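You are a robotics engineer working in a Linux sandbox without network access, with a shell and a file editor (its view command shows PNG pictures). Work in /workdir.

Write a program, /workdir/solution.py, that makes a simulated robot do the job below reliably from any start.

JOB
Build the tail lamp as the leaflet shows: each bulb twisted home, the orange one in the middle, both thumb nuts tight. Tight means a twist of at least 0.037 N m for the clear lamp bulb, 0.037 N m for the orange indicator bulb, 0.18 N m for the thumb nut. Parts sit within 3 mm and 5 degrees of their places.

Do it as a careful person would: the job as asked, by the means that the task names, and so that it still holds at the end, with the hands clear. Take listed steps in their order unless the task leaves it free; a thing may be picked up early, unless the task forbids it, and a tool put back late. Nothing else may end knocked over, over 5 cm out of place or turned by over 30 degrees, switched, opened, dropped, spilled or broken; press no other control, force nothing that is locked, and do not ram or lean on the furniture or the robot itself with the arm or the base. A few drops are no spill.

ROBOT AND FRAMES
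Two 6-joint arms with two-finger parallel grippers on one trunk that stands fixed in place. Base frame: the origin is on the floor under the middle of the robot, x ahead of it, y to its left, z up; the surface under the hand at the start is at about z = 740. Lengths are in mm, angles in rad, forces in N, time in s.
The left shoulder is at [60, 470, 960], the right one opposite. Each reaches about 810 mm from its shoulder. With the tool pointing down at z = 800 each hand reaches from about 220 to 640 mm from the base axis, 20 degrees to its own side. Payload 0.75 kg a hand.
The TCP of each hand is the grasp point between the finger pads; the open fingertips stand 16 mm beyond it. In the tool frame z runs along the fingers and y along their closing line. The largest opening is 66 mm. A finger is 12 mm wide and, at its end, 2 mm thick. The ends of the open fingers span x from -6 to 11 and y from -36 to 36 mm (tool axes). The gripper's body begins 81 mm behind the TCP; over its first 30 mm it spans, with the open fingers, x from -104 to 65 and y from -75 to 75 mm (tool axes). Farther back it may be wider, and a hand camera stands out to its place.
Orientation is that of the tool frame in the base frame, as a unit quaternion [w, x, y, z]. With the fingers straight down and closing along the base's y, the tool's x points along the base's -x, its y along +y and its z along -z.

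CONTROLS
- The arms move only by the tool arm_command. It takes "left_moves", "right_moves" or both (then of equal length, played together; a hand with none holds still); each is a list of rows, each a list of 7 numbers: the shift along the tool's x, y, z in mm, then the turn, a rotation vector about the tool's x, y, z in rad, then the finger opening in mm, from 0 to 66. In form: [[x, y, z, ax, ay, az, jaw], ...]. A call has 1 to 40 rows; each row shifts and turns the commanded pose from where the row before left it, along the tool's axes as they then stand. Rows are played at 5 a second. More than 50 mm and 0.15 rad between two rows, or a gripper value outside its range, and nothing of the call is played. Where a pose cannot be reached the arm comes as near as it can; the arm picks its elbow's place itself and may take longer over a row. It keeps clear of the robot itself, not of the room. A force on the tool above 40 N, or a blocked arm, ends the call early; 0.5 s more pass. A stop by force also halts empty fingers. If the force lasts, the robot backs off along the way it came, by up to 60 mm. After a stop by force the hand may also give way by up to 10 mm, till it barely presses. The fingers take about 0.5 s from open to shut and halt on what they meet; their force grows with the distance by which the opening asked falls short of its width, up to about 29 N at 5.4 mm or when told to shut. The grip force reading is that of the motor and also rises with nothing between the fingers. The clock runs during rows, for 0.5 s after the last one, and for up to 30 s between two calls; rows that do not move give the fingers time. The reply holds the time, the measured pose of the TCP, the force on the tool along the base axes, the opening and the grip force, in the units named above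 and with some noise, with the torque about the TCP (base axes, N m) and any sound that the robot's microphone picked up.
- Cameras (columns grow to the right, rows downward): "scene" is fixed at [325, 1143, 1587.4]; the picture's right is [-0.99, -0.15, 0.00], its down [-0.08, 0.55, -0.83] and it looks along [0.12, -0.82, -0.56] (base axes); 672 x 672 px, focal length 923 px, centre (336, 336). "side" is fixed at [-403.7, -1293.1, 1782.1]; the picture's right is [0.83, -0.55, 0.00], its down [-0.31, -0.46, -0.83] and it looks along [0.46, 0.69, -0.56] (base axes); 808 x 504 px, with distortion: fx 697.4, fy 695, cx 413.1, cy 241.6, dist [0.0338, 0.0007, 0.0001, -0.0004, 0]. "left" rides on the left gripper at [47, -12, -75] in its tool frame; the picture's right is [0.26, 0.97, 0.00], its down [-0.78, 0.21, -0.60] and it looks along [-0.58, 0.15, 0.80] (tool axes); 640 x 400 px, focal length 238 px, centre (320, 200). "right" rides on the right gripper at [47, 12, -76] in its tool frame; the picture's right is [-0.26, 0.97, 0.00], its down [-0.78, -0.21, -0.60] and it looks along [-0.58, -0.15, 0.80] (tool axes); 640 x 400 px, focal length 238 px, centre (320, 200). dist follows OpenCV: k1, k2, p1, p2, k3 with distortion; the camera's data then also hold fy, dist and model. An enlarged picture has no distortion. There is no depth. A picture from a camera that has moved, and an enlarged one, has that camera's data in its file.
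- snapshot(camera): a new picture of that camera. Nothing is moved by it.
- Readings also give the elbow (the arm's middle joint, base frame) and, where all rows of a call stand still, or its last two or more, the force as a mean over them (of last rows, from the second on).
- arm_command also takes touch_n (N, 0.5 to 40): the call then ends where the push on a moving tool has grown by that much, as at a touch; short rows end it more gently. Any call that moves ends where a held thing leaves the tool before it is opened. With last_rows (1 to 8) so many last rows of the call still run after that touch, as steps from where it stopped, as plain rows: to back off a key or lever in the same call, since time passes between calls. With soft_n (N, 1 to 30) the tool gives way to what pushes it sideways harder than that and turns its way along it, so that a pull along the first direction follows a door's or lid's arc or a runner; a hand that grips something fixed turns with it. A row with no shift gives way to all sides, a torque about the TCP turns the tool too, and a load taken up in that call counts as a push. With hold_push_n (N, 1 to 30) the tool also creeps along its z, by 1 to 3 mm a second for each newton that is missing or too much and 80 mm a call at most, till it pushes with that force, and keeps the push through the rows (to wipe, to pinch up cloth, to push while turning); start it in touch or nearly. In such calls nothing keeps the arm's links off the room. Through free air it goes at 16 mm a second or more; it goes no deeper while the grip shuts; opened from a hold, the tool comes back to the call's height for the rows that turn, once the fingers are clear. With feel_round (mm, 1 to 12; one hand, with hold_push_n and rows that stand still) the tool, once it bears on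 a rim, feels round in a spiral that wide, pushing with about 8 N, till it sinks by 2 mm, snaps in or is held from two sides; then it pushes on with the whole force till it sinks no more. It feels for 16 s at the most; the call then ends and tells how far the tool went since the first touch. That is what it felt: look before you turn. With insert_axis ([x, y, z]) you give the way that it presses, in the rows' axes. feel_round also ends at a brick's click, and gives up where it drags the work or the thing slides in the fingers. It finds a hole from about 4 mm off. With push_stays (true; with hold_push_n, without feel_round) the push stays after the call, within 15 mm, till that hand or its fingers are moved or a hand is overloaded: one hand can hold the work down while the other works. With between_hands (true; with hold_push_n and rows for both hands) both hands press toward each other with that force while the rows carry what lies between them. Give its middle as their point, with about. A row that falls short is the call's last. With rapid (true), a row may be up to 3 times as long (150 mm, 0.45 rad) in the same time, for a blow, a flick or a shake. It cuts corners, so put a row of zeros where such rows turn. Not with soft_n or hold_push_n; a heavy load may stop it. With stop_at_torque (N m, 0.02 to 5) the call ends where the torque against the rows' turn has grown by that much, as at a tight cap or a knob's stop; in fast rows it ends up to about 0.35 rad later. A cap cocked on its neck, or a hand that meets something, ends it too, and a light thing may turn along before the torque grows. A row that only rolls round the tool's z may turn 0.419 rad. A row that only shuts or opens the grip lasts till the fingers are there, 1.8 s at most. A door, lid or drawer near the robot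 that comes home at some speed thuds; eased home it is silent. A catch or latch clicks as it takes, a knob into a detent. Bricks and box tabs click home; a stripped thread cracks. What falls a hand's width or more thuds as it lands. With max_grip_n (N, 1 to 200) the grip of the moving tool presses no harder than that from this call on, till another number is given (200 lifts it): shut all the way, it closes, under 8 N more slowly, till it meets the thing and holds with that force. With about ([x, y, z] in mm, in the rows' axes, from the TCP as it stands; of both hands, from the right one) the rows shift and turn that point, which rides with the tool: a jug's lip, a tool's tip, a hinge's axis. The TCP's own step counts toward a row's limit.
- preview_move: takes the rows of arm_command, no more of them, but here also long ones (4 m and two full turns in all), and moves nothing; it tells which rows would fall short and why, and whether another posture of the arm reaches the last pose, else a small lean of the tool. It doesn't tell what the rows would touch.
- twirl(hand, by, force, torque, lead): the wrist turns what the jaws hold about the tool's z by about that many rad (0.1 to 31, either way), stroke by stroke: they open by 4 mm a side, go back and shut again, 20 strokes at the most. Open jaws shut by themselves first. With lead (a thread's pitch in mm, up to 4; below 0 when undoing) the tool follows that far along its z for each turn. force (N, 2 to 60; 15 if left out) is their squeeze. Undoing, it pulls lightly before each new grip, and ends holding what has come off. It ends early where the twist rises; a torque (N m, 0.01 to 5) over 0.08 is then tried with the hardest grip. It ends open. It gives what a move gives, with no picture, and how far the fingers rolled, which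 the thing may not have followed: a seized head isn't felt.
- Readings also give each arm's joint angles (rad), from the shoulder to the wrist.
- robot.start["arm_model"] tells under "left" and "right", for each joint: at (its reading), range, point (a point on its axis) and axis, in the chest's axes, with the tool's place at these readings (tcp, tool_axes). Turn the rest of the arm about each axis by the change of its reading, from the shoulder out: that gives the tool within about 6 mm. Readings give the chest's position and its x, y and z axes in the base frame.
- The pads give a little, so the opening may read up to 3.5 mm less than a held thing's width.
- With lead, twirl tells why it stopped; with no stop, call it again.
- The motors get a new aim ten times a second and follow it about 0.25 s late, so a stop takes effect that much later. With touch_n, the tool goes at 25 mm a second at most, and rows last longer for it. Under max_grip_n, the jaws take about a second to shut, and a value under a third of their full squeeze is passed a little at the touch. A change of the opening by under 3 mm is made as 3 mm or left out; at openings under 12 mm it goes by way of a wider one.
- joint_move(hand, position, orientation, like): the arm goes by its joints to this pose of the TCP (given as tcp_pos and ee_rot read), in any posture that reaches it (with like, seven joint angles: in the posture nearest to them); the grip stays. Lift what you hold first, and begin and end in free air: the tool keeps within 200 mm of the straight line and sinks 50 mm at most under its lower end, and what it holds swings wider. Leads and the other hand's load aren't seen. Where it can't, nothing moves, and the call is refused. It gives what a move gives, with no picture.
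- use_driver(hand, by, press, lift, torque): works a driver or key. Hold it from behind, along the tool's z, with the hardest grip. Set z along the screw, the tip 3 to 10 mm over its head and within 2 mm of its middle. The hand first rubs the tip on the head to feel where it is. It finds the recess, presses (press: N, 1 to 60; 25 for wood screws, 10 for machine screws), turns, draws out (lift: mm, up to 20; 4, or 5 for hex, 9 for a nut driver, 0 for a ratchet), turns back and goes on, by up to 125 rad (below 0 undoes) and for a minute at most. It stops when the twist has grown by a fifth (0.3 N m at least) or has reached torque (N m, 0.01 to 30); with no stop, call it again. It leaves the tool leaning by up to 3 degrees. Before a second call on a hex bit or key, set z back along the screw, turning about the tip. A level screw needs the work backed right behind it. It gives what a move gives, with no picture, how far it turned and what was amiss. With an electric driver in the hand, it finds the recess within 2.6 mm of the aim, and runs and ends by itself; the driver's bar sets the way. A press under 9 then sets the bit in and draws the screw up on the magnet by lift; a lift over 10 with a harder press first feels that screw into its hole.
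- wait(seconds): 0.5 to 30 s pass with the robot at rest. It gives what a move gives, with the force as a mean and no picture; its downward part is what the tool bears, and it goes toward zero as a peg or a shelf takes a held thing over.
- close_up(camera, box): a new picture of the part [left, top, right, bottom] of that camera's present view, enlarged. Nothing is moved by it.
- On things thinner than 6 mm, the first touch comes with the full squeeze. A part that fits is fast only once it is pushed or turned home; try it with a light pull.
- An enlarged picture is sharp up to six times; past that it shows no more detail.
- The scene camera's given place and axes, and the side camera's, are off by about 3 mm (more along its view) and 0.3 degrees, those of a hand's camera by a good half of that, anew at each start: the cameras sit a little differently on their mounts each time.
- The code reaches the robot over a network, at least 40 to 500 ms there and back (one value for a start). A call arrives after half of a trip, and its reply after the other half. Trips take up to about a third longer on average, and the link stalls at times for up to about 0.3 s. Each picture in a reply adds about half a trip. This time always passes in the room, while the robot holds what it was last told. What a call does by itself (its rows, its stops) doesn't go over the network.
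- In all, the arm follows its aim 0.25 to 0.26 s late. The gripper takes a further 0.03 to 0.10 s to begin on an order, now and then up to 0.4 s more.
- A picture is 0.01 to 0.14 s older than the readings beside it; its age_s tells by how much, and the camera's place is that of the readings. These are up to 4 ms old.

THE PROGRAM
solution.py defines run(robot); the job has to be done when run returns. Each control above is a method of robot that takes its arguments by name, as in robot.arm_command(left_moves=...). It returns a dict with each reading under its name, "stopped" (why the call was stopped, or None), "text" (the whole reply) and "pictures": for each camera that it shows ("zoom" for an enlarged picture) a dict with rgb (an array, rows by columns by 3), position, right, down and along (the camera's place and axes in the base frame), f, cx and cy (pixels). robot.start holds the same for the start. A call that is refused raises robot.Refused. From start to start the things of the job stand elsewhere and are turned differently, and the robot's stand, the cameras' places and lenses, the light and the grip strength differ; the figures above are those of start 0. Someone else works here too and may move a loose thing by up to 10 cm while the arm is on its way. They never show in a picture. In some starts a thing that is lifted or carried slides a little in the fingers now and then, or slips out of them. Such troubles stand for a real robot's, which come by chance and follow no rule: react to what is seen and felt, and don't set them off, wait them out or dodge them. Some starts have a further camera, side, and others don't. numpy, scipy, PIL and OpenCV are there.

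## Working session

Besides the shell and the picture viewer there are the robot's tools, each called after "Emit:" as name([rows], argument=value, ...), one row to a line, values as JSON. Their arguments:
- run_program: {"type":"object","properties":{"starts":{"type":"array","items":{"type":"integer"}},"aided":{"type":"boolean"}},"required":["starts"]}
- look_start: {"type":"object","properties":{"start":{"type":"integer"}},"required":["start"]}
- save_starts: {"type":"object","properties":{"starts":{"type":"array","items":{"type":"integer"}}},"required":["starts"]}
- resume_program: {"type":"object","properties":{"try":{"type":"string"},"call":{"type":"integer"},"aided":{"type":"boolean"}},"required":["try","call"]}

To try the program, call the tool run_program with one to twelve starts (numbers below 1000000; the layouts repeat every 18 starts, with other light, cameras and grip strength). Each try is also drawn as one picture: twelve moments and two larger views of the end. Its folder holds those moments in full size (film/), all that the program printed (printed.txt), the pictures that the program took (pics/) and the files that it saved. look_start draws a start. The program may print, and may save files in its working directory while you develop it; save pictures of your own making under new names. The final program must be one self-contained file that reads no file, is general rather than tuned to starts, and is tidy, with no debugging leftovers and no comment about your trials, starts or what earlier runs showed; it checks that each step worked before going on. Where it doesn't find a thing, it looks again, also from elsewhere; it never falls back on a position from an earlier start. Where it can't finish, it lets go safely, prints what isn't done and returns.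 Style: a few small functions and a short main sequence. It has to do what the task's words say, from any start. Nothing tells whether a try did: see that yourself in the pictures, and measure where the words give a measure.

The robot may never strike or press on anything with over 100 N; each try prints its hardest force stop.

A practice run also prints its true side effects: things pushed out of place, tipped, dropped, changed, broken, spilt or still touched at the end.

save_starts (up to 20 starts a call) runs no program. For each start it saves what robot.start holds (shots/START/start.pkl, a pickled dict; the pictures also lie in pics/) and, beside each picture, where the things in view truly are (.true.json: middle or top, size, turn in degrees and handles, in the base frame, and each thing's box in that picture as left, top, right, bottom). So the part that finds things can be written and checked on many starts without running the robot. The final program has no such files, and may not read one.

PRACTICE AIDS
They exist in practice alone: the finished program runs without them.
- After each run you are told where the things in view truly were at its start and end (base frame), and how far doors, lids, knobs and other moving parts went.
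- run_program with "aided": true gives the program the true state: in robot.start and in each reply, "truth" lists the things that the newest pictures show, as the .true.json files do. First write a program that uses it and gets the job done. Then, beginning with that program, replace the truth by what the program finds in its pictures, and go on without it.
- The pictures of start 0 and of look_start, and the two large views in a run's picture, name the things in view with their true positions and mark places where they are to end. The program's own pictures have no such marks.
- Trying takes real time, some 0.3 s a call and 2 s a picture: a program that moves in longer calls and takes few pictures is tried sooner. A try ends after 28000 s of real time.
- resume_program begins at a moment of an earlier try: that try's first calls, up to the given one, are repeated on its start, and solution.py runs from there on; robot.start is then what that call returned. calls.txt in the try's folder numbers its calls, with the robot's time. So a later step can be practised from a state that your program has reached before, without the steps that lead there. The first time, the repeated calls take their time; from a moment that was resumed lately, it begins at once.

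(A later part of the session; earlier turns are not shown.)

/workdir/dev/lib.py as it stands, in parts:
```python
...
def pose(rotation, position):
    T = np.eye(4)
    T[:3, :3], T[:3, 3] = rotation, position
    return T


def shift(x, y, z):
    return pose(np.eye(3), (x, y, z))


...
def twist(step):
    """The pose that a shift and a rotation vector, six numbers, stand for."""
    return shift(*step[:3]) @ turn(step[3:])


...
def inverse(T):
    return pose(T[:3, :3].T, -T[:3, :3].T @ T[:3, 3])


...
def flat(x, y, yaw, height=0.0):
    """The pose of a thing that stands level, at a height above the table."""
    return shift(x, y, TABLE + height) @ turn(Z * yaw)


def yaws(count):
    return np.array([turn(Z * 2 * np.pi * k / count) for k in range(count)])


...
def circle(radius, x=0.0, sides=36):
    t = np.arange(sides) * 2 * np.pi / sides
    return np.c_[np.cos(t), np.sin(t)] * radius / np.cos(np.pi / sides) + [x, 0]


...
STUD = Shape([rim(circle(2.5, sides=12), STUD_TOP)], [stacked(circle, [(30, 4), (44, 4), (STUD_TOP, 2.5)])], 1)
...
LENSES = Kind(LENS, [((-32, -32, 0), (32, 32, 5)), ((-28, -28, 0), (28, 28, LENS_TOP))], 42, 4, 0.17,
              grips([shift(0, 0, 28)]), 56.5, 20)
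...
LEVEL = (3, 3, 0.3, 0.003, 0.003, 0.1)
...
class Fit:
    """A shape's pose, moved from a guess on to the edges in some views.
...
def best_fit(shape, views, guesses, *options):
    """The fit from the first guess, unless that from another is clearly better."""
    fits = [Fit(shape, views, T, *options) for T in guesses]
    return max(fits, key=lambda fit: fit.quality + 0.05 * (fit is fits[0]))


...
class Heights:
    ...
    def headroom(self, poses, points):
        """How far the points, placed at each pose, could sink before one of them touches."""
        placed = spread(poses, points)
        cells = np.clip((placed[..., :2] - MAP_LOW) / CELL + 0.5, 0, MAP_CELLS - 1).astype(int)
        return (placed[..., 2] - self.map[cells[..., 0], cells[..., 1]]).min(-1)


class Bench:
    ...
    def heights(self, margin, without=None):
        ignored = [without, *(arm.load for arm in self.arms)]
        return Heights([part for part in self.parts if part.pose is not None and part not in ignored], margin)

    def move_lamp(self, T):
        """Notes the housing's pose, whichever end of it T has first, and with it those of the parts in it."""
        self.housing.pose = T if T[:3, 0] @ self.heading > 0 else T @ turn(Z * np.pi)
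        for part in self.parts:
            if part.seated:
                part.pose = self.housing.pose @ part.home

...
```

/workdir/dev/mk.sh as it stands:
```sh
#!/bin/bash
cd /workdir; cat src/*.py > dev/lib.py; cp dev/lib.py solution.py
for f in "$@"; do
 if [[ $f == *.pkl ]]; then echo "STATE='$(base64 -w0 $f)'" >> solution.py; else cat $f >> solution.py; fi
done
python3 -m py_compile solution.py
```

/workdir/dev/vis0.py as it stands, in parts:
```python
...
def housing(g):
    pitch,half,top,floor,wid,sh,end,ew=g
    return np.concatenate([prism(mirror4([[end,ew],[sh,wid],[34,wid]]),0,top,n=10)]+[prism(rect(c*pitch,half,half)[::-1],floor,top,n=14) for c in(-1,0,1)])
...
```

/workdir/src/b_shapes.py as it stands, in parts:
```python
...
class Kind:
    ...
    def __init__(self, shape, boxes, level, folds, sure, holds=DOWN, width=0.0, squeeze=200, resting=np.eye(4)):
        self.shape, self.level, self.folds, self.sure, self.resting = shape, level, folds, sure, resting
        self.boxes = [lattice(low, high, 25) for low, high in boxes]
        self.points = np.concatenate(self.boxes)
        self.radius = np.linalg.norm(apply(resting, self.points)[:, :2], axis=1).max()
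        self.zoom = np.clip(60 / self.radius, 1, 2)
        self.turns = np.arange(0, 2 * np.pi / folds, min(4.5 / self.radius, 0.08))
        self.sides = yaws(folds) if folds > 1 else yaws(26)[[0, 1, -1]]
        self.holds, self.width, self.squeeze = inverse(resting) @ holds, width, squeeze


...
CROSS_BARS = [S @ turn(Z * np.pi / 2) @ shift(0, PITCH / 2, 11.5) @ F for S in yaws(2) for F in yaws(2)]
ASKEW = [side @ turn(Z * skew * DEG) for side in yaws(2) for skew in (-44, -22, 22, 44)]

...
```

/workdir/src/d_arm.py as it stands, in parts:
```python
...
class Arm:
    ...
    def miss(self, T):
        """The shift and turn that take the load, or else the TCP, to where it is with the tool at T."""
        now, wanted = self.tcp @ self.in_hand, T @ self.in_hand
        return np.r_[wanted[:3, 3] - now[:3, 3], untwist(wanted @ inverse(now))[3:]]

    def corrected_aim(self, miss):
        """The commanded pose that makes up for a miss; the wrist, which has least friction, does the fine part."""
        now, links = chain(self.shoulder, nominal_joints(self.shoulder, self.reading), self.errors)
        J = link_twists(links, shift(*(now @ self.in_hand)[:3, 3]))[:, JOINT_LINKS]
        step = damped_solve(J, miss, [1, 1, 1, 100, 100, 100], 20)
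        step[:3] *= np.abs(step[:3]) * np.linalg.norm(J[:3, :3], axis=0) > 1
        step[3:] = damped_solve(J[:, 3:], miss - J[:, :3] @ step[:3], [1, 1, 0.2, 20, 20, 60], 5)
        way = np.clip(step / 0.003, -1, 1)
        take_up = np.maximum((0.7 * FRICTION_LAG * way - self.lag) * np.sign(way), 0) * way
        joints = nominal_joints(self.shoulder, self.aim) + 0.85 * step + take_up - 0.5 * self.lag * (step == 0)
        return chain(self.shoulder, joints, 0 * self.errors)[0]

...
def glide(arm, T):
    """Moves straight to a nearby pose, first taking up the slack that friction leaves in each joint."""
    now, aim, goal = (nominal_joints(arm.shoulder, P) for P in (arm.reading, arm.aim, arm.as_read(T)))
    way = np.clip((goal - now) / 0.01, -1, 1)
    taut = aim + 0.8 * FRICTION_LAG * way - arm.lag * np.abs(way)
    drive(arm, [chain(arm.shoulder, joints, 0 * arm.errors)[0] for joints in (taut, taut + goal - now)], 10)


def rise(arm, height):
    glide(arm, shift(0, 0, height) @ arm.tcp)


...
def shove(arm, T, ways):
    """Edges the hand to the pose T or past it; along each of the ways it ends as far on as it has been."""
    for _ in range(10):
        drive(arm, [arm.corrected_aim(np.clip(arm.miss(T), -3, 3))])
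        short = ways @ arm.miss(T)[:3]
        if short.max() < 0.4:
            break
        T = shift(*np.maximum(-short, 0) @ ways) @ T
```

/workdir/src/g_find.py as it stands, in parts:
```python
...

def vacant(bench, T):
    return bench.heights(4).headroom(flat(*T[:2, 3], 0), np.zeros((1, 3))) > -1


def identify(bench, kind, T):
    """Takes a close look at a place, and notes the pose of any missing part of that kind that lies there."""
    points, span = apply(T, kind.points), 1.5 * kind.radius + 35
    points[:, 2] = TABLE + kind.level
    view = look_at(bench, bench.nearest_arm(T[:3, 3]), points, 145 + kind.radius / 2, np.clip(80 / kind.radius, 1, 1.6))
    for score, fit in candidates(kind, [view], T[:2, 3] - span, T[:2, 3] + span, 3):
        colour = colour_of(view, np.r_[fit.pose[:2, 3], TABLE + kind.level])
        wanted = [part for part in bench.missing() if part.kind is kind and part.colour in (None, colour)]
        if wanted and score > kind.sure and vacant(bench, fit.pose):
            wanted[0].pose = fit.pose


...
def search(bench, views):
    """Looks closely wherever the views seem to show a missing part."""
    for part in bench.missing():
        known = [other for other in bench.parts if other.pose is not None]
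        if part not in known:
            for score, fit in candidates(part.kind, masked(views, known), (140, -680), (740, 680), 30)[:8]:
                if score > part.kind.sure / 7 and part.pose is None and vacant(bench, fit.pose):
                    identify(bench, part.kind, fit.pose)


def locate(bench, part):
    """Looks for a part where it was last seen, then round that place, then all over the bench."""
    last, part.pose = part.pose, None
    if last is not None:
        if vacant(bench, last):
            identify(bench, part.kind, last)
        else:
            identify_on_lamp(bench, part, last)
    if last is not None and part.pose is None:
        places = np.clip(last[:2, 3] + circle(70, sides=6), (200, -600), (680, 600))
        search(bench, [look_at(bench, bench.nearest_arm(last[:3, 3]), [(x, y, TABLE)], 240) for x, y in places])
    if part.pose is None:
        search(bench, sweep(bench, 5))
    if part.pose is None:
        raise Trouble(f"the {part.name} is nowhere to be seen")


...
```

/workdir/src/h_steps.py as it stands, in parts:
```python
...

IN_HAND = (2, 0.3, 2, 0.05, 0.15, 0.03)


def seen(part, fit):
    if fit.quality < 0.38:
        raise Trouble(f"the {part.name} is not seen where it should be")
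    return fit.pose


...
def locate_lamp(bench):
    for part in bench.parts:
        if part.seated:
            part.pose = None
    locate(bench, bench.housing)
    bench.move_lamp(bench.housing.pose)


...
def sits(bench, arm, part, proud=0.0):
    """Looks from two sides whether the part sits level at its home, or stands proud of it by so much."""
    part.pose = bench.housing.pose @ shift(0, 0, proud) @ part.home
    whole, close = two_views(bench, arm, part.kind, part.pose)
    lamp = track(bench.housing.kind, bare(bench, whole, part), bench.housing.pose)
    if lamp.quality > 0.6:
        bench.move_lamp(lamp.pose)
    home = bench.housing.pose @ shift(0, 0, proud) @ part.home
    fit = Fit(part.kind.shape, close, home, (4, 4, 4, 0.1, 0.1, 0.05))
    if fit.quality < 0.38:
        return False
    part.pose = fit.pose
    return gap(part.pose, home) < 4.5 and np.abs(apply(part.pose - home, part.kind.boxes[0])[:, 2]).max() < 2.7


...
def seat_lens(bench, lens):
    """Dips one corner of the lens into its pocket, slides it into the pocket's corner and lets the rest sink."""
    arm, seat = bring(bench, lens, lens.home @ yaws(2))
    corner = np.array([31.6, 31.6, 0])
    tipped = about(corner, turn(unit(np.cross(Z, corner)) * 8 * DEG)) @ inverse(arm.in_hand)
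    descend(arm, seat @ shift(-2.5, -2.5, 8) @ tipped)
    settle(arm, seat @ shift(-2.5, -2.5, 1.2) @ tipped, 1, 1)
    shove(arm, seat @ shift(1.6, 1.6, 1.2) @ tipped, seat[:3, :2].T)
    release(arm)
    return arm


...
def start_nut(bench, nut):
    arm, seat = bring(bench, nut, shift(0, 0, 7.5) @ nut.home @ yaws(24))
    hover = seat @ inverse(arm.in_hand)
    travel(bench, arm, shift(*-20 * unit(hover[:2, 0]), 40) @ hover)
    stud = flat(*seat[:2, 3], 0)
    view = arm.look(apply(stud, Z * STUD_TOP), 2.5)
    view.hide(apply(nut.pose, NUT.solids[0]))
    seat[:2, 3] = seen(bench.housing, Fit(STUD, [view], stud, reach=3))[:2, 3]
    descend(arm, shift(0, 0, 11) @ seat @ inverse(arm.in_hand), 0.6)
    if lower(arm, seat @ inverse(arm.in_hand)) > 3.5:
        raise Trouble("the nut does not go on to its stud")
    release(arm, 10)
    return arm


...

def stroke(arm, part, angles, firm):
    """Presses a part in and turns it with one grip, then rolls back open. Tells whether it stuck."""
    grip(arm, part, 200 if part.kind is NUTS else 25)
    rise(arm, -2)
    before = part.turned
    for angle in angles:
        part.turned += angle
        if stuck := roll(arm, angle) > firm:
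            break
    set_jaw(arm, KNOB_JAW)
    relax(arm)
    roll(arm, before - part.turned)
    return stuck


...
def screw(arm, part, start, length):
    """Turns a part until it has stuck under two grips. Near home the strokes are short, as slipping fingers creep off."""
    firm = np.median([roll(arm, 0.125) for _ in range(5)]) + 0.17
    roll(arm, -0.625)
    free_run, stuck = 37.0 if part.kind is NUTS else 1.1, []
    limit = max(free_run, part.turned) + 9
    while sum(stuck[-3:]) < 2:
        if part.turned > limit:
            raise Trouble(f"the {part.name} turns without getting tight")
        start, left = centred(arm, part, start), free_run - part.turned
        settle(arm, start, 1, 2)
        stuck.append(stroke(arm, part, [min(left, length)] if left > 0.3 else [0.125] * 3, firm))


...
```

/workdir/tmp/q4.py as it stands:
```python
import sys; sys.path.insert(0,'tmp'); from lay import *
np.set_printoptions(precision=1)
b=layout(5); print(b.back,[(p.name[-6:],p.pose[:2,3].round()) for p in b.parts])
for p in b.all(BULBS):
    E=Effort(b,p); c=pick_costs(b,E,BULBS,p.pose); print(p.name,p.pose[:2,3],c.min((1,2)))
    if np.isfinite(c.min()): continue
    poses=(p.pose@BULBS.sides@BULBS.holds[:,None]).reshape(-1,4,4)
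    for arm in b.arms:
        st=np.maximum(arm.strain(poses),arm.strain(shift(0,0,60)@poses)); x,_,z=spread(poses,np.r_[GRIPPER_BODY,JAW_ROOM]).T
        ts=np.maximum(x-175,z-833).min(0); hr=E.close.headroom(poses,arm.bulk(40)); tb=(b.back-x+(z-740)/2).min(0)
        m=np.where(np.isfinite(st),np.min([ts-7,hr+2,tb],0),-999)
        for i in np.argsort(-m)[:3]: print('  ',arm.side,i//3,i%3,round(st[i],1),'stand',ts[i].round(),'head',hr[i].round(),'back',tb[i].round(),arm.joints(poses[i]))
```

```bash
cd /workdir && python3 - <<'EOF'
import sys; sys.path.insert(0,'tmp'); from ed import sub
sub('src/d_arm.py',
'def corrected_aim(self, miss):','def corrected_aim(self, miss, fine=1.0):',
'"""The commanded pose that makes up for a miss; the wrist, which has least friction, does the fine part."""',
'"""The commanded pose that makes up for a miss. Shifts under `fine` are left to the wrist, which sticks least."""',
'axis=0) > 1\n','axis=0) > fine\n',
'"""Edges the hand to the pose T or past it; along each of the ways it ends as far on as it has been."""',
'"""Edges the hand by its wrist to the pose T or past it; along each of the ways it ends as far on as it has been."""',
'arm.corrected_aim(np.clip(arm.miss(T), -3, 3))','arm.corrected_aim(np.clip(arm.miss(T), -2, 2), fine=np.inf)')
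sub('src/g_find.py',
('def vacant(','def identify('),'''def vacant(bench, kind, T):
    """Tells whether such a part could lie on the table there, for all that is known of the others."""
    return kind is bench.housing.kind or bench.heights(4).headroom(flat(*T[:2, 3], 0), np.zeros((1, 3))) > -1


''','score > kind.sure and vacant(bench, fit.pose)','score > kind.sure and vacant(bench, kind, fit.pose)',
'None and vacant(bench, fit.pose)','None and vacant(bench, part.kind, fit.pose)','vacant(bench, last)','vacant(bench, part.kind, last)')
sub('src/h_steps.py',
'IN_HAND = (2, 0.3, 2, 0.05, 0.15, 0.03)\n','''IN_HAND = (2, 0.3, 2, 0.05, 0.15, 0.03)
ON_THE_RIM = [twist([3 * i, 3 * j, 2.4 * (i * i + j * j), 0.08 * j, -0.08 * i, 0]) for i in (-1, 0, 1) for j in (-1, 0, 1)]
''',
'''        bench.move_lamp(lamp.pose)
''','''        bench.move_lamp(lamp.pose)
    else:
        locate_lamp(bench)
''',
'''    fit = Fit(part.kind.shape, close, home, (4, 4, 4, 0.1, 0.1, 0.05))
''','''    guesses = [home, shift(0, 0, 4) @ home, *(home @ T for T in ON_THE_RIM if part.kind is LENSES)]
    fit = best_fit(part.kind.shape, close, guesses, (4, 4, 4, 0.1, 0.1, 0.05), 3)
''',
'''    corner = np.array([31.6, 31.6, 0])
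''','''    x, y = np.copysign(1, -inverse(arm.in_hand)[:2, 2])
    corner = np.array([x, y, 0]) * 31.6
''',
'shift(-2.5, -2.5, 8)','shift(-2.5 * x, -2.5 * y, 8)','shift(-2.5, -2.5, 1.2)','shift(-2.5 * x, -2.5 * y, 1)',
'shift(1.6, 1.6, 1.2) @ tipped, seat[:3, :2].T)','shift(1.6 * x, 1.6 * y, 1) @ tipped, (seat[:3, :2] * (x, y)).T)',
'''    seat[:2, 3] = seen(bench.housing, Fit(STUD, [view], stud, reach=3))[:2, 3]
''','''    guesses = [stud, *(shift(x, y, 0) @ stud for x, y in circle(3, sides=6))]
    seat[:2, 3] = seen(bench.housing, best_fit(STUD, [view], guesses, LEVEL, 2))[:2, 3]
''',
'def stroke(arm, part, angles, firm):','def stroke(arm, part, anchor, angles, firm):',
'"""Presses a part in and turns it with one grip, then rolls back open. Tells whether it stuck."""',
'"""Grips a part, presses it down at its anchor, turns it and rolls back open. Tells whether it stuck."""',
'    rise(arm, -2)\n','    glide(arm, shift(*np.clip(anchor - part.pose[:2, 3], -2, 2), -1.5) @ arm.tcp)\n',
'    limit = max(free_run, part.turned) + 9\n','    limit, anchor = max(free_run, part.turned) + 9, part.pose[:2, 3]\n',
'stroke(arm, part, [min','stroke(arm, part, anchor, [min')
EOF
dev/mk.sh dev/h1.py
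```

```text
(no output)
```

Emit:
run_program(starts=[54,59,61,66,68,71,60,65], aided=true)

```text
start 54: the program ran to its end; ended at 2804 s after 1415 calls; force stops 0; side effects: none; picture: runs/043_start54/film.png
truly, at the start (base frame, mm): lamp housing middle [505.0, 3.0, 763.0], turned -87.0 degrees; red lens middle [448.0, 238.0, 762.0], turned -97.0 degrees; orange lens middle [442.0, 394.0, 762.0], turned -88.0 degrees; clear lens middle [382.0, 74.0, 762.0], turned 47.0 degrees; lamp bezel middle [665.0, -129.0, 744.0], turned -92.0 degrees; clear lamp bulb middle [393.0, -409.0, 751.0], turned 45.0 degrees; orange indicator bulb middle [639.0, -369.0, 751.0], turned 174.0 degrees; clear lamp bulb middle [418.0, -257.0, 751.0], turned -84.0 degrees; thumb nut middle [362.0, -151.0, 748.0], turned -166.0 degrees; thumb nut middle [377.0, -499.0, 748.0], turned 7.0 degrees; bulb block middle [500.0, -340.0, 748.0], turned -90.0 degrees
truly, at the end (base frame, mm): lamp housing middle [500.0, 5.0, 763.0], turned -90.0 degrees; red lens middle [500.0, 64.0, 778.0], turned 90.0 degrees; orange lens middle [501.0, -3.0, 778.0], turned 91.0 degrees; clear lens middle [500.0, -72.0, 778.0], turned 90.0 degrees; lamp bezel middle [616.0, -206.0, 744.0], turned -89.0 degrees; clear lamp bulb middle [501.0, -72.0, 770.0], turned 158.0 degrees; orange indicator bulb middle [500.0, -4.0, 770.0], turned 96.0 degrees; clear lamp bulb middle [500.0, 64.0, 770.0], turned 114.0 degrees; thumb nut middle [362.0, -151.0, 748.0], turned -166.0 degrees; thumb nut middle [377.0, -499.0, 748.0], turned 7.0 degrees; bulb block middle [500.0, -340.0, 748.0], turned -90.0 degrees
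1581 mount, bezel: the bezel cannot be put in place as it is held
1899 mount, bezel: no grip gets the bezel to its place
1997 mount, bezel: the bezel cannot be put in place as it is held
2333 mount, bezel: no grip gets the bezel to its place
2630 mount, bezel: no grip gets the bezel to its place
2778 mount, bezel: the bezel cannot be put in place as it is held
2804 Not done: mount the bezel
2804 Not done: mount the nut
2804 Not done: tighten the nut
2804 Not done: mount the nut
2804 Not done: tighten the nut

start 59: the program ran to its end; ended at 2442 s after 1120 calls; force stops 0; side effects: none; picture: runs/043_start59/film.png
truly, at the start (base frame, mm): lamp housing middle [353.0, 125.0, 763.0], turned -92.0 degrees; red lens middle [233.0, 83.0, 762.0], turned 24.0 degrees; orange lens middle [291.0, 456.0, 762.0], turned 168.0 degrees; clear lens middle [300.0, 346.0, 762.0], turned 2.0 degrees; lamp bezel middle [471.0, 121.0, 744.0], turned 89.0 degrees; clear lamp bulb middle [495.0, -78.0, 751.0], turned -73.0 degrees; orange indicator bulb middle [566.0, -29.0, 751.0], turned 96.0 degrees; clear lamp bulb middle [204.0, -74.0, 751.0], turned -146.0 degrees; thumb nut middle [294.0, -270.0, 748.0], turned -3.0 degrees; thumb nut middle [526.0, -129.0, 748.0], turned -95.0 degrees; bulb block middle [350.0, -190.0, 748.0], turned -90.0 degrees; leaflet middle [714.0, 129.0, 873.0], turned -89.0 degrees
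truly, at the end (base frame, mm): lamp housing middle [347.0, 123.0, 763.0], turned -91.0 degrees; red lens middle [348.0, 182.0, 778.0], turned 89.0 degrees; orange lens middle [346.0, 114.0, 778.0], turned 89.0 degrees; clear lens middle [345.0, 46.0, 778.0], turned -91.0 degrees; lamp bezel middle [347.0, 114.0, 766.0], turned 89.0 degrees; clear lamp bulb middle [348.0, 182.0, 770.0], turned -47.0 degrees; orange indicator bulb middle [347.0, 114.0, 770.0], turned -173.0 degrees; clear lamp bulb middle [346.0, 46.0, 770.0], turned 98.0 degrees; thumb nut middle [345.0, -21.0, 779.0], turned 122.0 degrees; thumb nut middle [349.0, 249.0, 779.0], turned -31.0 degrees

start 61: the program ran to its end; ended at 2002 s after 1094 calls; force stops 0; side effects: none; picture: runs/043_start61/film.png
truly, at the start (base frame, mm): lamp housing middle [317.0, -62.0, 763.0], turned 76.0 degrees; red lens middle [240.0, 305.0, 762.0], turned 71.0 degrees; orange lens middle [271.0, 207.0, 762.0], turned 20.0 degrees; clear lens middle [473.0, 317.0, 762.0], turned -11.0 degrees; lamp bezel middle [479.0, -130.0, 744.0], turned -94.0 degrees; clear lamp bulb middle [585.0, -114.0, 751.0], turned 39.0 degrees; orange indicator bulb middle [275.0, -263.0, 751.0], turned 42.0 degrees; clear lamp bulb middle [268.0, -521.0, 751.0], turned -93.0 degrees; thumb nut middle [236.0, -392.0, 748.0], turned 141.0 degrees; thumb nut middle [240.0, -335.0, 748.0], turned -50.0 degrees; bulb block middle [350.0, -340.0, 748.0], turned -90.0 degrees
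truly, at the end (base frame, mm): lamp housing middle [310.0, -53.0, 763.0], turned 73.0 degrees; red lens middle [293.0, -109.0, 778.0], turned 163.0 degrees; orange lens middle [313.0, -45.0, 778.0], turned 163.0 degrees; clear lens middle [333.0, 20.0, 778.0], turned -17.0 degrees; lamp bezel middle [313.0, -44.0, 766.0], turned -107.0 degrees; clear lamp bulb middle [333.0, 20.0, 770.0], turned -110.0 degrees; orange indicator bulb middle [312.0, -45.0, 770.0], turned 58.0 degrees; clear lamp bulb middle [292.0, -110.0, 770.0], turned -145.0 degrees; thumb nut middle [272.0, -173.0, 779.0], turned 105.0 degrees; thumb nut middle [353.0, 84.0, 779.0], turned 171.0 degrees; bulb block middle [350.0, -340.0, 748.0], turned -90.0 degrees

start 66: the program ran to its end; ended at 2517 s after 1265 calls; force stops 0; side effects: none; picture: runs/043_start66/film.png
truly, at the start (base frame, mm): lamp housing middle [415.0, 50.0, 763.0], turned 116.0 degrees; red lens middle [477.0, 330.0, 762.0], turned -94.0 degrees; orange lens middle [332.0, 262.0, 762.0], turned -2.0 degrees; clear lens middle [367.0, 424.0, 762.0], turned 93.0 degrees; lamp bezel middle [583.0, 156.0, 744.0], turned 87.0 degrees; clear lamp bulb middle [459.0, -397.0, 751.0], turned -83.0 degrees; orange indicator bulb middle [596.0, -114.0, 751.0], turned -110.0 degrees; clear lamp bulb middle [337.0, -230.0, 751.0], turned -55.0 degrees; thumb nut middle [555.0, -229.0, 748.0], turned -169.0 degrees; thumb nut middle [542.0, -177.0, 748.0], turned 71.0 degrees; bulb block middle [450.0, -240.0, 748.0], turned -90.0 degrees
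truly, at the end (base frame, mm): lamp housing middle [420.0, 49.0, 763.0], turned 116.0 degrees; red lens middle [446.0, -4.0, 778.0], turned 116.0 degrees; orange lens middle [417.0, 57.0, 778.0], turned -154.0 degrees; clear lens middle [388.0, 118.0, 778.0], turned 26.0 degrees; lamp bezel middle [417.0, 57.0, 766.0], turned 116.0 degrees; clear lamp bulb middle [446.0, -4.0, 770.0], turned 64.0 degrees; orange indicator bulb middle [417.0, 57.0, 770.0], turned -13.0 degrees; clear lamp bulb middle [387.0, 118.0, 770.0], turned 150.0 degrees; thumb nut middle [475.0, -65.0, 779.0], turned 158.0 degrees; thumb nut middle [358.0, 178.0, 779.0], turned -126.0 degrees
962 mount, clear bulb: the clear bulb does not go into its socket

start 68: the program did not end by itself; ended at 332 s after 113 calls; force stops 0; side effects: none; picture: runs/043_start68/film.png
truly, at the start (base frame, mm): lamp housing middle [429.0, 125.0, 763.0], turned -90.0 degrees; red lens middle [499.0, 376.0, 762.0], turned 7.0 degrees; orange lens middle [413.0, 375.0, 762.0], turned -180.0 degrees; clear lens middle [642.0, 273.0, 762.0], turned -165.0 degrees; lamp bezel middle [622.0, 56.0, 744.0], turned -86.0 degrees; clear lamp bulb middle [321.0, 113.0, 751.0], turned -87.0 degrees; orange indicator bulb middle [330.0, -256.0, 751.0], turned -61.0 degrees; clear lamp bulb middle [527.0, 223.0, 751.0], turned 89.0 degrees; thumb nut middle [302.0, -163.0, 748.0], turned -85.0 degrees; thumb nut middle [528.0, 45.0, 748.0], turned 17.0 degrees; bulb block middle [450.0, -140.0, 748.0], turned -90.0 degrees
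truly, at the end (base frame, mm): lamp housing middle [429.0, 125.0, 763.0], turned -90.0 degrees; red lens middle [499.0, 376.0, 762.0], turned 7.0 degrees; orange lens middle [413.0, 375.0, 762.0], turned -180.0 degrees; clear lens middle [642.0, 273.0, 762.0], turned -165.0 degrees; lamp bezel middle [622.0, 56.0, 744.0], turned -86.0 degrees; clear lamp bulb middle [321.0, 113.0, 751.0], turned -87.0 degrees; orange indicator bulb middle [330.0, -256.0, 751.0], turned -61.0 degrees; clear lamp bulb middle [527.0, 223.0, 751.0], turned 89.0 degrees; thumb nut middle [302.0, -163.0, 748.0], turned -85.0 degrees; thumb nut middle [528.0, 45.0, 748.0], turned 17.0 degrees; bulb block middle [450.0, -140.0, 748.0], turned -90.0 degrees

start 71: the program ran to its end; ended at 611 s after 160 calls; force stops 0; side effects: none; picture: runs/043_start71/film.png
truly, at the start (base frame, mm): lamp housing middle [344.0, 152.0, 763.0], turned 76.0 degrees; red lens middle [508.0, 383.0, 762.0], turned 19.0 degrees; orange lens middle [263.0, 496.0, 762.0], turned 0.0 degrees; clear lens middle [355.0, 481.0, 762.0], turned -108.0 degrees; lamp bezel middle [534.0, -21.0, 744.0], turned 89.0 degrees; clear lamp bulb middle [240.0, -142.0, 751.0], turned 78.0 degrees; orange indicator bulb middle [447.0, -107.0, 751.0], turned -27.0 degrees; clear lamp bulb middle [219.0, -233.0, 751.0], turned 145.0 degrees; thumb nut middle [367.0, -54.0, 748.0], turned -22.0 degrees; thumb nut middle [228.0, 23.0, 748.0], turned 31.0 degrees; bulb block middle [350.0, -190.0, 748.0], turned -90.0 degrees
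truly, at the end (base frame, mm): lamp housing middle [344.0, 152.0, 763.0], turned 76.0 degrees; red lens middle [508.0, 383.0, 762.0], turned 19.0 degrees; orange lens middle [263.0, 496.0, 762.0], turned 0.0 degrees; clear lens middle [355.0, 481.0, 762.0], turned -108.0 degrees; lamp bezel middle [534.0, -21.0, 744.0], turned 89.0 degrees; clear lamp bulb middle [240.0, -142.0, 751.0], turned 78.0 degrees; orange indicator bulb middle [447.0, -107.0, 751.0], turned -27.0 degrees; clear lamp bulb middle [219.0, -233.0, 751.0], turned 145.0 degrees; thumb nut middle [367.0, -54.0, 748.0], turned -22.0 degrees; thumb nut middle [228.0, 23.0, 748.0], turned 31.0 degrees
452 mount, clear bulb: no hand can get at the clear bulb
482 mount, clear bulb: no hand can get at the clear bulb
511 mount, clear bulb: no hand can get at the clear bulb
541 mount, clear bulb: no hand can get at the clear bulb
571 mount, clear bulb: no hand can get at the clear bulb
600 mount, clear bulb: no hand can get at the clear bulb
610 Not done: mount the clear bulb
610 Not done: tighten the clear bulb
610 Not done: mount the orange bulb
610 Not done: tighten the orange bulb
610 Not done: mount the clear bulb
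610 Not done: tighten the clear bulb
610 Not done: mount the red lens
610 Not done: mount the orange lens
610 Not done: mount the clear lens
610 Not done: mount the bezel
610 Not done: mount the nut
610 Not done: tighten the nut
610 Not done: mount the nut
610 Not done: tighten the nut

start 60: the program ran to its end; ended at 2269 s after 1191 calls; force stops 0; side effects: none; picture: runs/043_start60/film.png
truly, at the start (base frame, mm): lamp housing middle [450.0, 58.0, 763.0], turned -90.0 degrees; red lens middle [327.0, 176.0, 762.0], turned -98.0 degrees; orange lens middle [312.0, 267.0, 762.0], turned 167.0 degrees; clear lens middle [436.0, 373.0, 762.0], turned 20.0 degrees; lamp bezel middle [563.0, 223.0, 744.0], turned 82.0 degrees; clear lamp bulb middle [347.0, 24.0, 751.0], turned 59.0 degrees; orange indicator bulb middle [377.0, -171.0, 751.0], turned -67.0 degrees; clear lamp bulb middle [580.0, -399.0, 751.0], turned 54.0 degrees; thumb nut middle [607.0, -235.0, 748.0], turned -138.0 degrees; thumb nut middle [520.0, -140.0, 748.0], turned -150.0 degrees; bulb block middle [450.0, -240.0, 748.0], turned -90.0 degrees
truly, at the end (base frame, mm): lamp housing middle [438.0, 46.0, 763.0], turned -91.0 degrees; red lens middle [440.0, 105.0, 778.0], turned -1.0 degrees; orange lens middle [438.0, 37.0, 778.0], turned -91.0 degrees; clear lens middle [437.0, -30.0, 778.0], turned 179.0 degrees; lamp bezel middle [438.0, 38.0, 766.0], turned -91.0 degrees; clear lamp bulb middle [439.0, 106.0, 770.0], turned 127.0 degrees; orange indicator bulb middle [438.0, 38.0, 770.0], turned 153.0 degrees; clear lamp bulb middle [436.0, -30.0, 770.0], turned 95.0 degrees; thumb nut middle [435.0, -97.0, 779.0], turned -28.0 degrees; thumb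 nut middle [441.0, 173.0, 779.0], turned 2.0 degrees
1818 mount, nut: the nut does not go on to its stud

start 65: the program ran to its end; ended at 2472 s after 1274 calls; force stops 0; side effects: none; picture: runs/043_start65/film.png
truly, at the start (base frame, mm): lamp housing middle [458.0, -41.0, 763.0], turned -93.0 degrees; red lens middle [641.0, 141.0, 762.0], turned -64.0 degrees; orange lens middle [437.0, 190.0, 762.0], turned 4.0 degrees; clear lens middle [527.0, 350.0, 762.0], turned 75.0 degrees; lamp bezel middle [615.0, -82.0, 744.0], turned 96.0 degrees; clear lamp bulb middle [314.0, -85.0, 751.0], turned 123.0 degrees; orange indicator bulb middle [657.0, -311.0, 751.0], turned 2.0 degrees; clear lamp bulb middle [444.0, -234.0, 751.0], turned 139.0 degrees; thumb nut middle [299.0, -170.0, 748.0], turned -88.0 degrees; thumb nut middle [347.0, -286.0, 748.0], turned 153.0 degrees; bulb block middle [450.0, -340.0, 748.0], turned -90.0 degrees
truly, at the end (base frame, mm): lamp housing middle [458.0, -40.0, 763.0], turned -94.0 degrees; red lens middle [462.0, 19.0, 778.0], turned -94.0 degrees; orange lens middle [457.0, -49.0, 778.0], turned -4.0 degrees; clear lens middle [452.0, -117.0, 778.0], turned -4.0 degrees; lamp bezel middle [457.0, -49.0, 766.0], turned 86.0 degrees; clear lamp bulb middle [462.0, 19.0, 770.0], turned -22.0 degrees; orange indicator bulb middle [457.0, -49.0, 770.0], turned 143.0 degrees; clear lamp bulb middle [452.0, -117.0, 770.0], turned 29.0 degrees; thumb nut middle [467.0, 86.0, 779.0], turned -126.0 degrees; thumb nut middle [448.0, -183.0, 779.0], turned 152.0 degrees; bulb block middle [450.0, -340.0, 748.0], turned -90.0 degrees
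725 mount, orange bulb: the orange bulb does not go into its socket
1985 mount, nut: the nut does not go on to its stud
2072 mount, nut: the nut does not sit in its place
```

```bash
cd /workdir; dmesg 2>/dev/null | grep -i -E 'kill|oom|segf' | tail -8 | cut -c1-220; tail -4 runs/043_start68/log.txt; cat runs/043_start68/printed.txt | tail -5; tail -3 runs/043_start68/calls.txt;  awk '/== 10 /{p=1} p' runs/043_start54/log.txt | grep -E 'plan|pick|!!' | sed 's/ d \[[^]]*\]//; s/  */ /g' | cut -c1-120 | head -20
```

```text
   167   cal right 12 [-0.5 -0.  -0.3 -0.6  0.8 -2.2]
   290   cand BEZELS [622.4  44.3] 0.62/0.86 0.22/0.53 0.19/0.47 #2
   319   cand BLOCKS [ 447.8 -149.1] 0.88/0.93 0.33/0.60 0.29/0.55 #3
   331   cand NUTS [ 299.8 -170.7] 0.91/0.94 0.08/0.36 0.04/0.19 #4
111 318.8 s snapshot
112 331.3 s arm_command
113 331.5 s close_up
 1524 plan right q [ 0.6 1.3 0.7 -0.6 0.7 0.9] lean 36.0 [ 642.4 -280. ]
 1532 pick bezel q0.95 n326 at [ 659.2 -133.8 740.4] true [ 665. -129. 744.] y-92 t0 #79
 1566 plan right q [ 0.3 1.2 0.7 -0.2 1.1 -2.3] lean 9.0 None
 1570 pick bezel q0.82 n247 at [ 643.9 -280. 740.5] true [ 651. -275. 744.] y-120 t0 #82
 1581 !! mount, bezel: the bezel cannot be put in place as it is held
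 1643 plan right q [ 0.4 1.1 1. -0.5 0.8 -1.9] lean 27.0 [ 607.4 -140. ]
 1647 pick bezel q0.94 n255 at [ 645.2 -279.8 740.4] true [ 652. -275. 744.] y-120 t0 #88
 1683 plan right q [ 0.6 1.2 0.9 -0.4 0.7 0.8] lean 27.0 [ 607.4 -105. ]
 1691 pick bezel q0.93 n344 at [ 609. -140.5 740.3] true [ 615. -136. 744.] y-90 t0 #91
 1736 plan right q [ 0.6 1.3 0.7 -0.4 0.8 -2.3] lean 27.0 [ 607.4 -105. ]
 1740 pick bezel q0.96 n256 at [ 607.9 -105.1 740. ] true [ 614. -101. 744.] y-89 t0 #94
 1785 plan right q [ 0.7 1.2 0.9 -0.6 0.6 -2.1] lean 35.0 [ 607.4 -105. ]
 1788 pick bezel q0.95 n198 at [ 609.7 -104.8 740. ] true [ 616. -101. 744.] y-89 t0 #97
 1850 plan right q [ 0.6 1.3 0.7 -0.4 0.8 -2.3] lean 27.0 [ 607.4 -105. ]
 1854 pick bezel q0.94 n267 at [ 609.1 -105.5 740. ] true [ 615. -101. 744.] y-90 t0 #100
 1899 !! mount, bezel: no grip gets the bezel to its place
 1944 plan right q [ 0.6 1.3 0.7 -0.4 0.8 -2.3] lean 27.0 [ 607.4 -175. ]
 1947 pick bezel q0.94 n252 at [ 609.9 -104.2 740.1] true [ 616. -100. 744.] y-90 t0 #107
 1980 plan right q [ 0.5 1.3 0.6 -0.1 1.1 -2.7] lean 9.0 None
 1985 pick bezel q0.83 n250 at [ 609.3 -175. 739.9] true [ 616. -171. 744.] y-90 t0 #110
```

Emit:
run_program(starts=[0], aided=true)

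```text
start 0: the program ran to its end; ended at 0 s after 0 calls; force stops 0; side effects: none; picture: runs/044_start0/film.png
truly, at the start (base frame, mm): lamp housing middle [505.0, 3.0, 763.0], turned -87.0 degrees; red lens middle [448.0, 238.0, 762.0], turned -97.0 degrees; orange lens middle [442.0, 394.0, 762.0], turned -88.0 degrees; clear lens middle [382.0, 74.0, 762.0], turned 47.0 degrees; lamp bezel middle [665.0, -129.0, 744.0], turned -92.0 degrees; clear lamp bulb middle [393.0, -409.0, 751.0], turned 45.0 degrees; orange indicator bulb middle [639.0, -369.0, 751.0], turned 174.0 degrees; clear lamp bulb middle [418.0, -257.0, 751.0], turned -84.0 degrees; thumb nut middle [362.0, -151.0, 748.0], turned -166.0 degrees; thumb nut middle [377.0, -499.0, 748.0], turned 7.0 degrees; bulb block middle [500.0, -340.0, 748.0], turned -90.0 degrees
truly, at the end (base frame, mm): lamp housing middle [505.0, 3.0, 763.0], turned -87.0 degrees; red lens middle [448.0, 238.0, 762.0], turned -97.0 degrees; orange lens middle [442.0, 394.0, 762.0], turned -88.0 degrees; clear lens middle [382.0, 74.0, 762.0], turned 47.0 degrees; lamp bezel middle [665.0, -129.0, 744.0], turned -92.0 degrees; clear lamp bulb middle [393.0, -409.0, 751.0], turned 45.0 degrees; orange indicator bulb middle [639.0, -369.0, 751.0], turned 174.0 degrees; clear lamp bulb middle [418.0, -257.0, 751.0], turned -84.0 degrees; thumb nut middle [362.0, -151.0, 748.0], turned -166.0 degrees; thumb nut middle [377.0, -499.0, 748.0], turned 7.0 degrees; bulb block middle [500.0, -340.0, 748.0], turned -90.0 degrees
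RLIMIT_CORE (0, -1)
RLIMIT_MEMLOCK (8388608, 8388608)
RLIMIT_MSGQUEUE (819200, 819200)
RLIMIT_NICE (0, 0)
RLIMIT_NOFILE (20000, 20000)
RLIMIT_NPROC (15873, 15873)
RLIMIT_OFILE (20000, 20000)
RLIMIT_RTPRIO (0, 0)
RLIMIT_SIGPENDING (15873, 15873)
RLIMIT_STACK (8388608, -1)
MemTotal:        4080364 kB
MemFree:         3567764 kB
MemAvailable:    3686872 kB
 2 41240
['oom_kill 4\n']
```

```bash
cd /workdir && python3 - <<'EOF'
import sys; sys.path.insert(0,'tmp'); from ed import sub
sub('src/b_shapes.py','yaws(26)[[0, 1, -1]]','yaws(32)[[0, 1, -1, 2, -2]]','(-44, -22, 22, 44)','(-60, -42, -21, 21, 42, 60)')
EOF
dev/mk.sh; python3 tmp/q4.py | head -3
f(){ awk -v a=$2 -v b=$3 '$1>=a && $1<=b' runs/043_start$1/log.txt | grep -v -E 'glide|cand|grip' | sed 's/  */ /g' | cut -c1-150; echo; }; f 66 930 962; f 65 690 725; f 60 1785 1818; f 65 1950 2072
```

```text
right 36.006743364339535 None
clear bulb [ 215.  -244.2] -78.24126646813465 [inf 9.9]
orange bulb [ 431.7 -114.5] -171.8949002432918 [11.5  0.6]
 937 refit_load clear bulb q0.72 n41 at [385.6 125.3 812.9] d [ 1.3 1.9 0.7 -0.2 -0.4 -0. ] true [386. 119. 803.] y-180 t2 #46
 937 bring housing q0.81 n71 at [412.5 63.9 740.3] d [ 0.2 -0. -0. 0. 0. 0. ] true [417. 50. 763.] y116 t0 #47
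 951 settle right 6x [ 0. -0.1 0.3 0.1 -0.2 0.1] Fz -2.7
 962 lower [ -0.4 -0.9 -11.1 -0.3 0.2 0.1] Fz 9.9 q [ 1.2 1.2 0.8 -0.9 0.7 -1.8]
 962 !! mount, clear bulb: the clear bulb does not go into its socket

 692 pick orange bulb q0.70 n70 at [ 651. -299.5 752.9] d [ 0.3 0.2 0.8 0.3 0.1 -0. ] true [ 657. -311. 751.] y2 t80 #31
 698 settle right 1x [ 0.1 -0.5 -1.3 -0. 0.1 0.3] Fz 4.9
 702 refit_load orange bulb q0.70 n46 at [ 654.9 -299.5 780.5] d [ 1.7 -0.1 -3.3 -0.8 1.1 -0.3] true [ 659. -310. 781.] y33 t80 #32
 710 refit_load orange bulb q0.72 n48 at [467.1 -45.4 812.9] d [ 0.6 2.4 0.3 -0. -0.7 0.1] true [463. -52. 804.] y-142 t3 #33
 710 bring housing q0.94 n139 at [464.3 -44.7 740.2] d [ 0.7 0.5 0.1 -0. -0.1 0.1] true [461. -42. 763.] y-92 t0 #34
 716 settle right 2x [ 0.3 -0.2 -0.4 0.1 -0.1 -0.1] Fz 0.3
 725 lower [-2.8 0.3 -8.7 0. 0.4 0.1] Fz 8.4 q [ 1. 1. 1.2 -0.8 0.8 -1.6]
 725 !! mount, orange bulb: the orange bulb does not go into its socket

 1791 settle right 6x [-0.2 -0.9 0.1 -0.2 0.1 0.1] Fz -6.4
 1795 refit_load nut q0.76 n41 at [ 602.6 -159. 767.3] d [-0.1 -0.1 0. 3. -0.2 0.8] true [ 606. -160. 776.] y-140 t0 #111
 1801 refit_load nut q0.80 n44 at [448.6 -93. 790.2] d [-1. 2.2 -0.5 0.4 1. 0. ] true [450. -91. 798.] y-40 t2 #112
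 1803 start_nut housing q0.85 n56 at [446.3 -88.3 740. ] d [-1.4 -0.5 -0. 0. -0. 0. ] true [446. 57. 763.] y-89 t0 #113
 1811 settle right 3x [ 0.5 -0.1 0.8 -0.1 0. -0.3] Fz 1.8
 1818 lower [-0.8 -0.9 -3.7 -0.5 0.1 -0.1] Fz 11.5 q [ 0.6 0.9 1.3 0.6 0.8 -1.6]
 1818 !! mount, nut: the nut does not go on to its stud

 1950 pick nut q0.74 n64 at [ 349.7 -280.1 739.9] d [-0.4 0.1 -0. 0. 0. 0.1] true [ 347. -286. 748.] y153 t0 #122
 1955 settle right 1x [ 0.5 0. 0.3 0.2 -0.2 0.2] Fz 3.4
 1959 refit_load nut q0.84 n49 at [ 350.3 -280.6 767.6] d [-0.6 0.1 -1.9 -3. -0.1 0.4] true [ 347. -286. 778.] y153 t0 #123
 1963 refit_load nut q0.81 n47 at [ 448.2 -177. 817.7] d [-1.1 0. -0.6 0.5 0.7 0.1] true [ 445. -183. 828.] y64 t3 #124
 1965 start_nut housing q0.90 n47 at [ 450. -177.6 740. ] d [ 0. -0.2 -0. -0. -0. -0.2] true [458. -41. 763.] y-94 t0 #125
 1977 settle right 5x [-0.2 0.5 0.7 0.3 0.2 0.1] Fz -1.6
 1985 lower [-0.9 -1.2 -5.4 -0. 0.3 0.2] Fz 10.3 q [0.6 0.9 1.3 0.2 1. 1.3]
 1985 !! mount, nut: the nut does not go on to its stud
 2000 lower [ 0.6 0.2 -0.1 0. -0.3 -0. ] Fz 0.4 q [ 0.6 0.8 1.6 0.1 0.9 -0. ]
 2012 plan right q [0.6 0.7 1.7 0. 0.7 1.8] lean 0.0 None
 2018 pick nut q0.91 n80 at [ 386.4 -244.2 739.9] d [-0.5 0.4 -0.1 -0. 0. -0.2] true [ 383. -250. 748.] y139 t0 #128
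 2026 settle right 3x [-0.4 -0.2 0.6 -0.2 0.2 0. ] Fz -1.1
 2029 refit_load nut q0.91 n52 at [ 387.4 -243.5 768.3] d [ 1.1 -0.3 -1.5 -2.6 0.7 0.1] true [ 385. -249. 778.] y141 t0 #129
 2032 refit_load nut q0.91 n52 at [ 446.5 -180.7 814.1] d [-0.5 0.1 -0.3 0.4 -0.3 0.1] true [ 443. -186. 824.] y175 t3 #130
 2034 start_nut housing q0.91 n51 at [ 449.9 -177.8 740. ] d [ 0.4 -0.5 -0. -0. -0. -0.1] true [458. -41. 763.] y-94 t0 #131
 2053 settle right 10x [-0.5 0.1 -0. 0. 0.1 0. ] Fz -1.6
 2062 lower [-0.7 0.6 1.4 -0.2 0. 0.2] Fz 7.9 q [0.6 0.8 1.3 0. 1. 1.2]
 2072 track q0.81 n42 d [ 199.1 -227.4 0.2 0. -0. 5.1] true [458. -41. 763.] y-94 t0 #132
 2072 sits False nut q0.00 n0 at [ 218.5 -357.3 782. ] d [0. 0. 0. 0. 0. 0.] true [ 447. -184. 786.] y178 t0 #133
 2072 !! mount, nut: the nut does not sit in its place
```

```bash
cd /workdir && wc -l src/*.py dev/h1.py solution.py && cat dev/mk.sh && ls runs | tail -20 && free -m
```

```text
    95 src/a_geom.py
   184 src/b_shapes.py
   202 src/c_vision.py
   256 src/d_arm.py
   203 src/e_plan.py
    63 src/f_cal.py
   128 src/g_find.py
   276 src/h_steps.py
    46 src/i_main.py
   108 dev/h1.py
  1453 solution.py
  3014 total
#!/bin/bash
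cd /workdir; cat src/*.py > dev/lib.py; cp dev/lib.py solution.py
for f in "$@"; do
 if [[ $f == *.pkl ]]; then echo "STATE='$(base64 -w0 $f)'" >> solution.py; else cat $f >> solution.py; fi
done
python3 -m py_compile solution.py
039_start4
040_start0
040_start1
040_start12
040_start14
040_start16
040_start17
040_start3
040_start7
041_start7
042_start16
043_start54
043_start59
043_start60
043_start61
043_start65
043_start66
043_start68
043_start71
044_start0
               total        used        free      shared  buff/cache   available
Mem:            3984         291        3777          13          79        3693
Swap:              0           0           0
```

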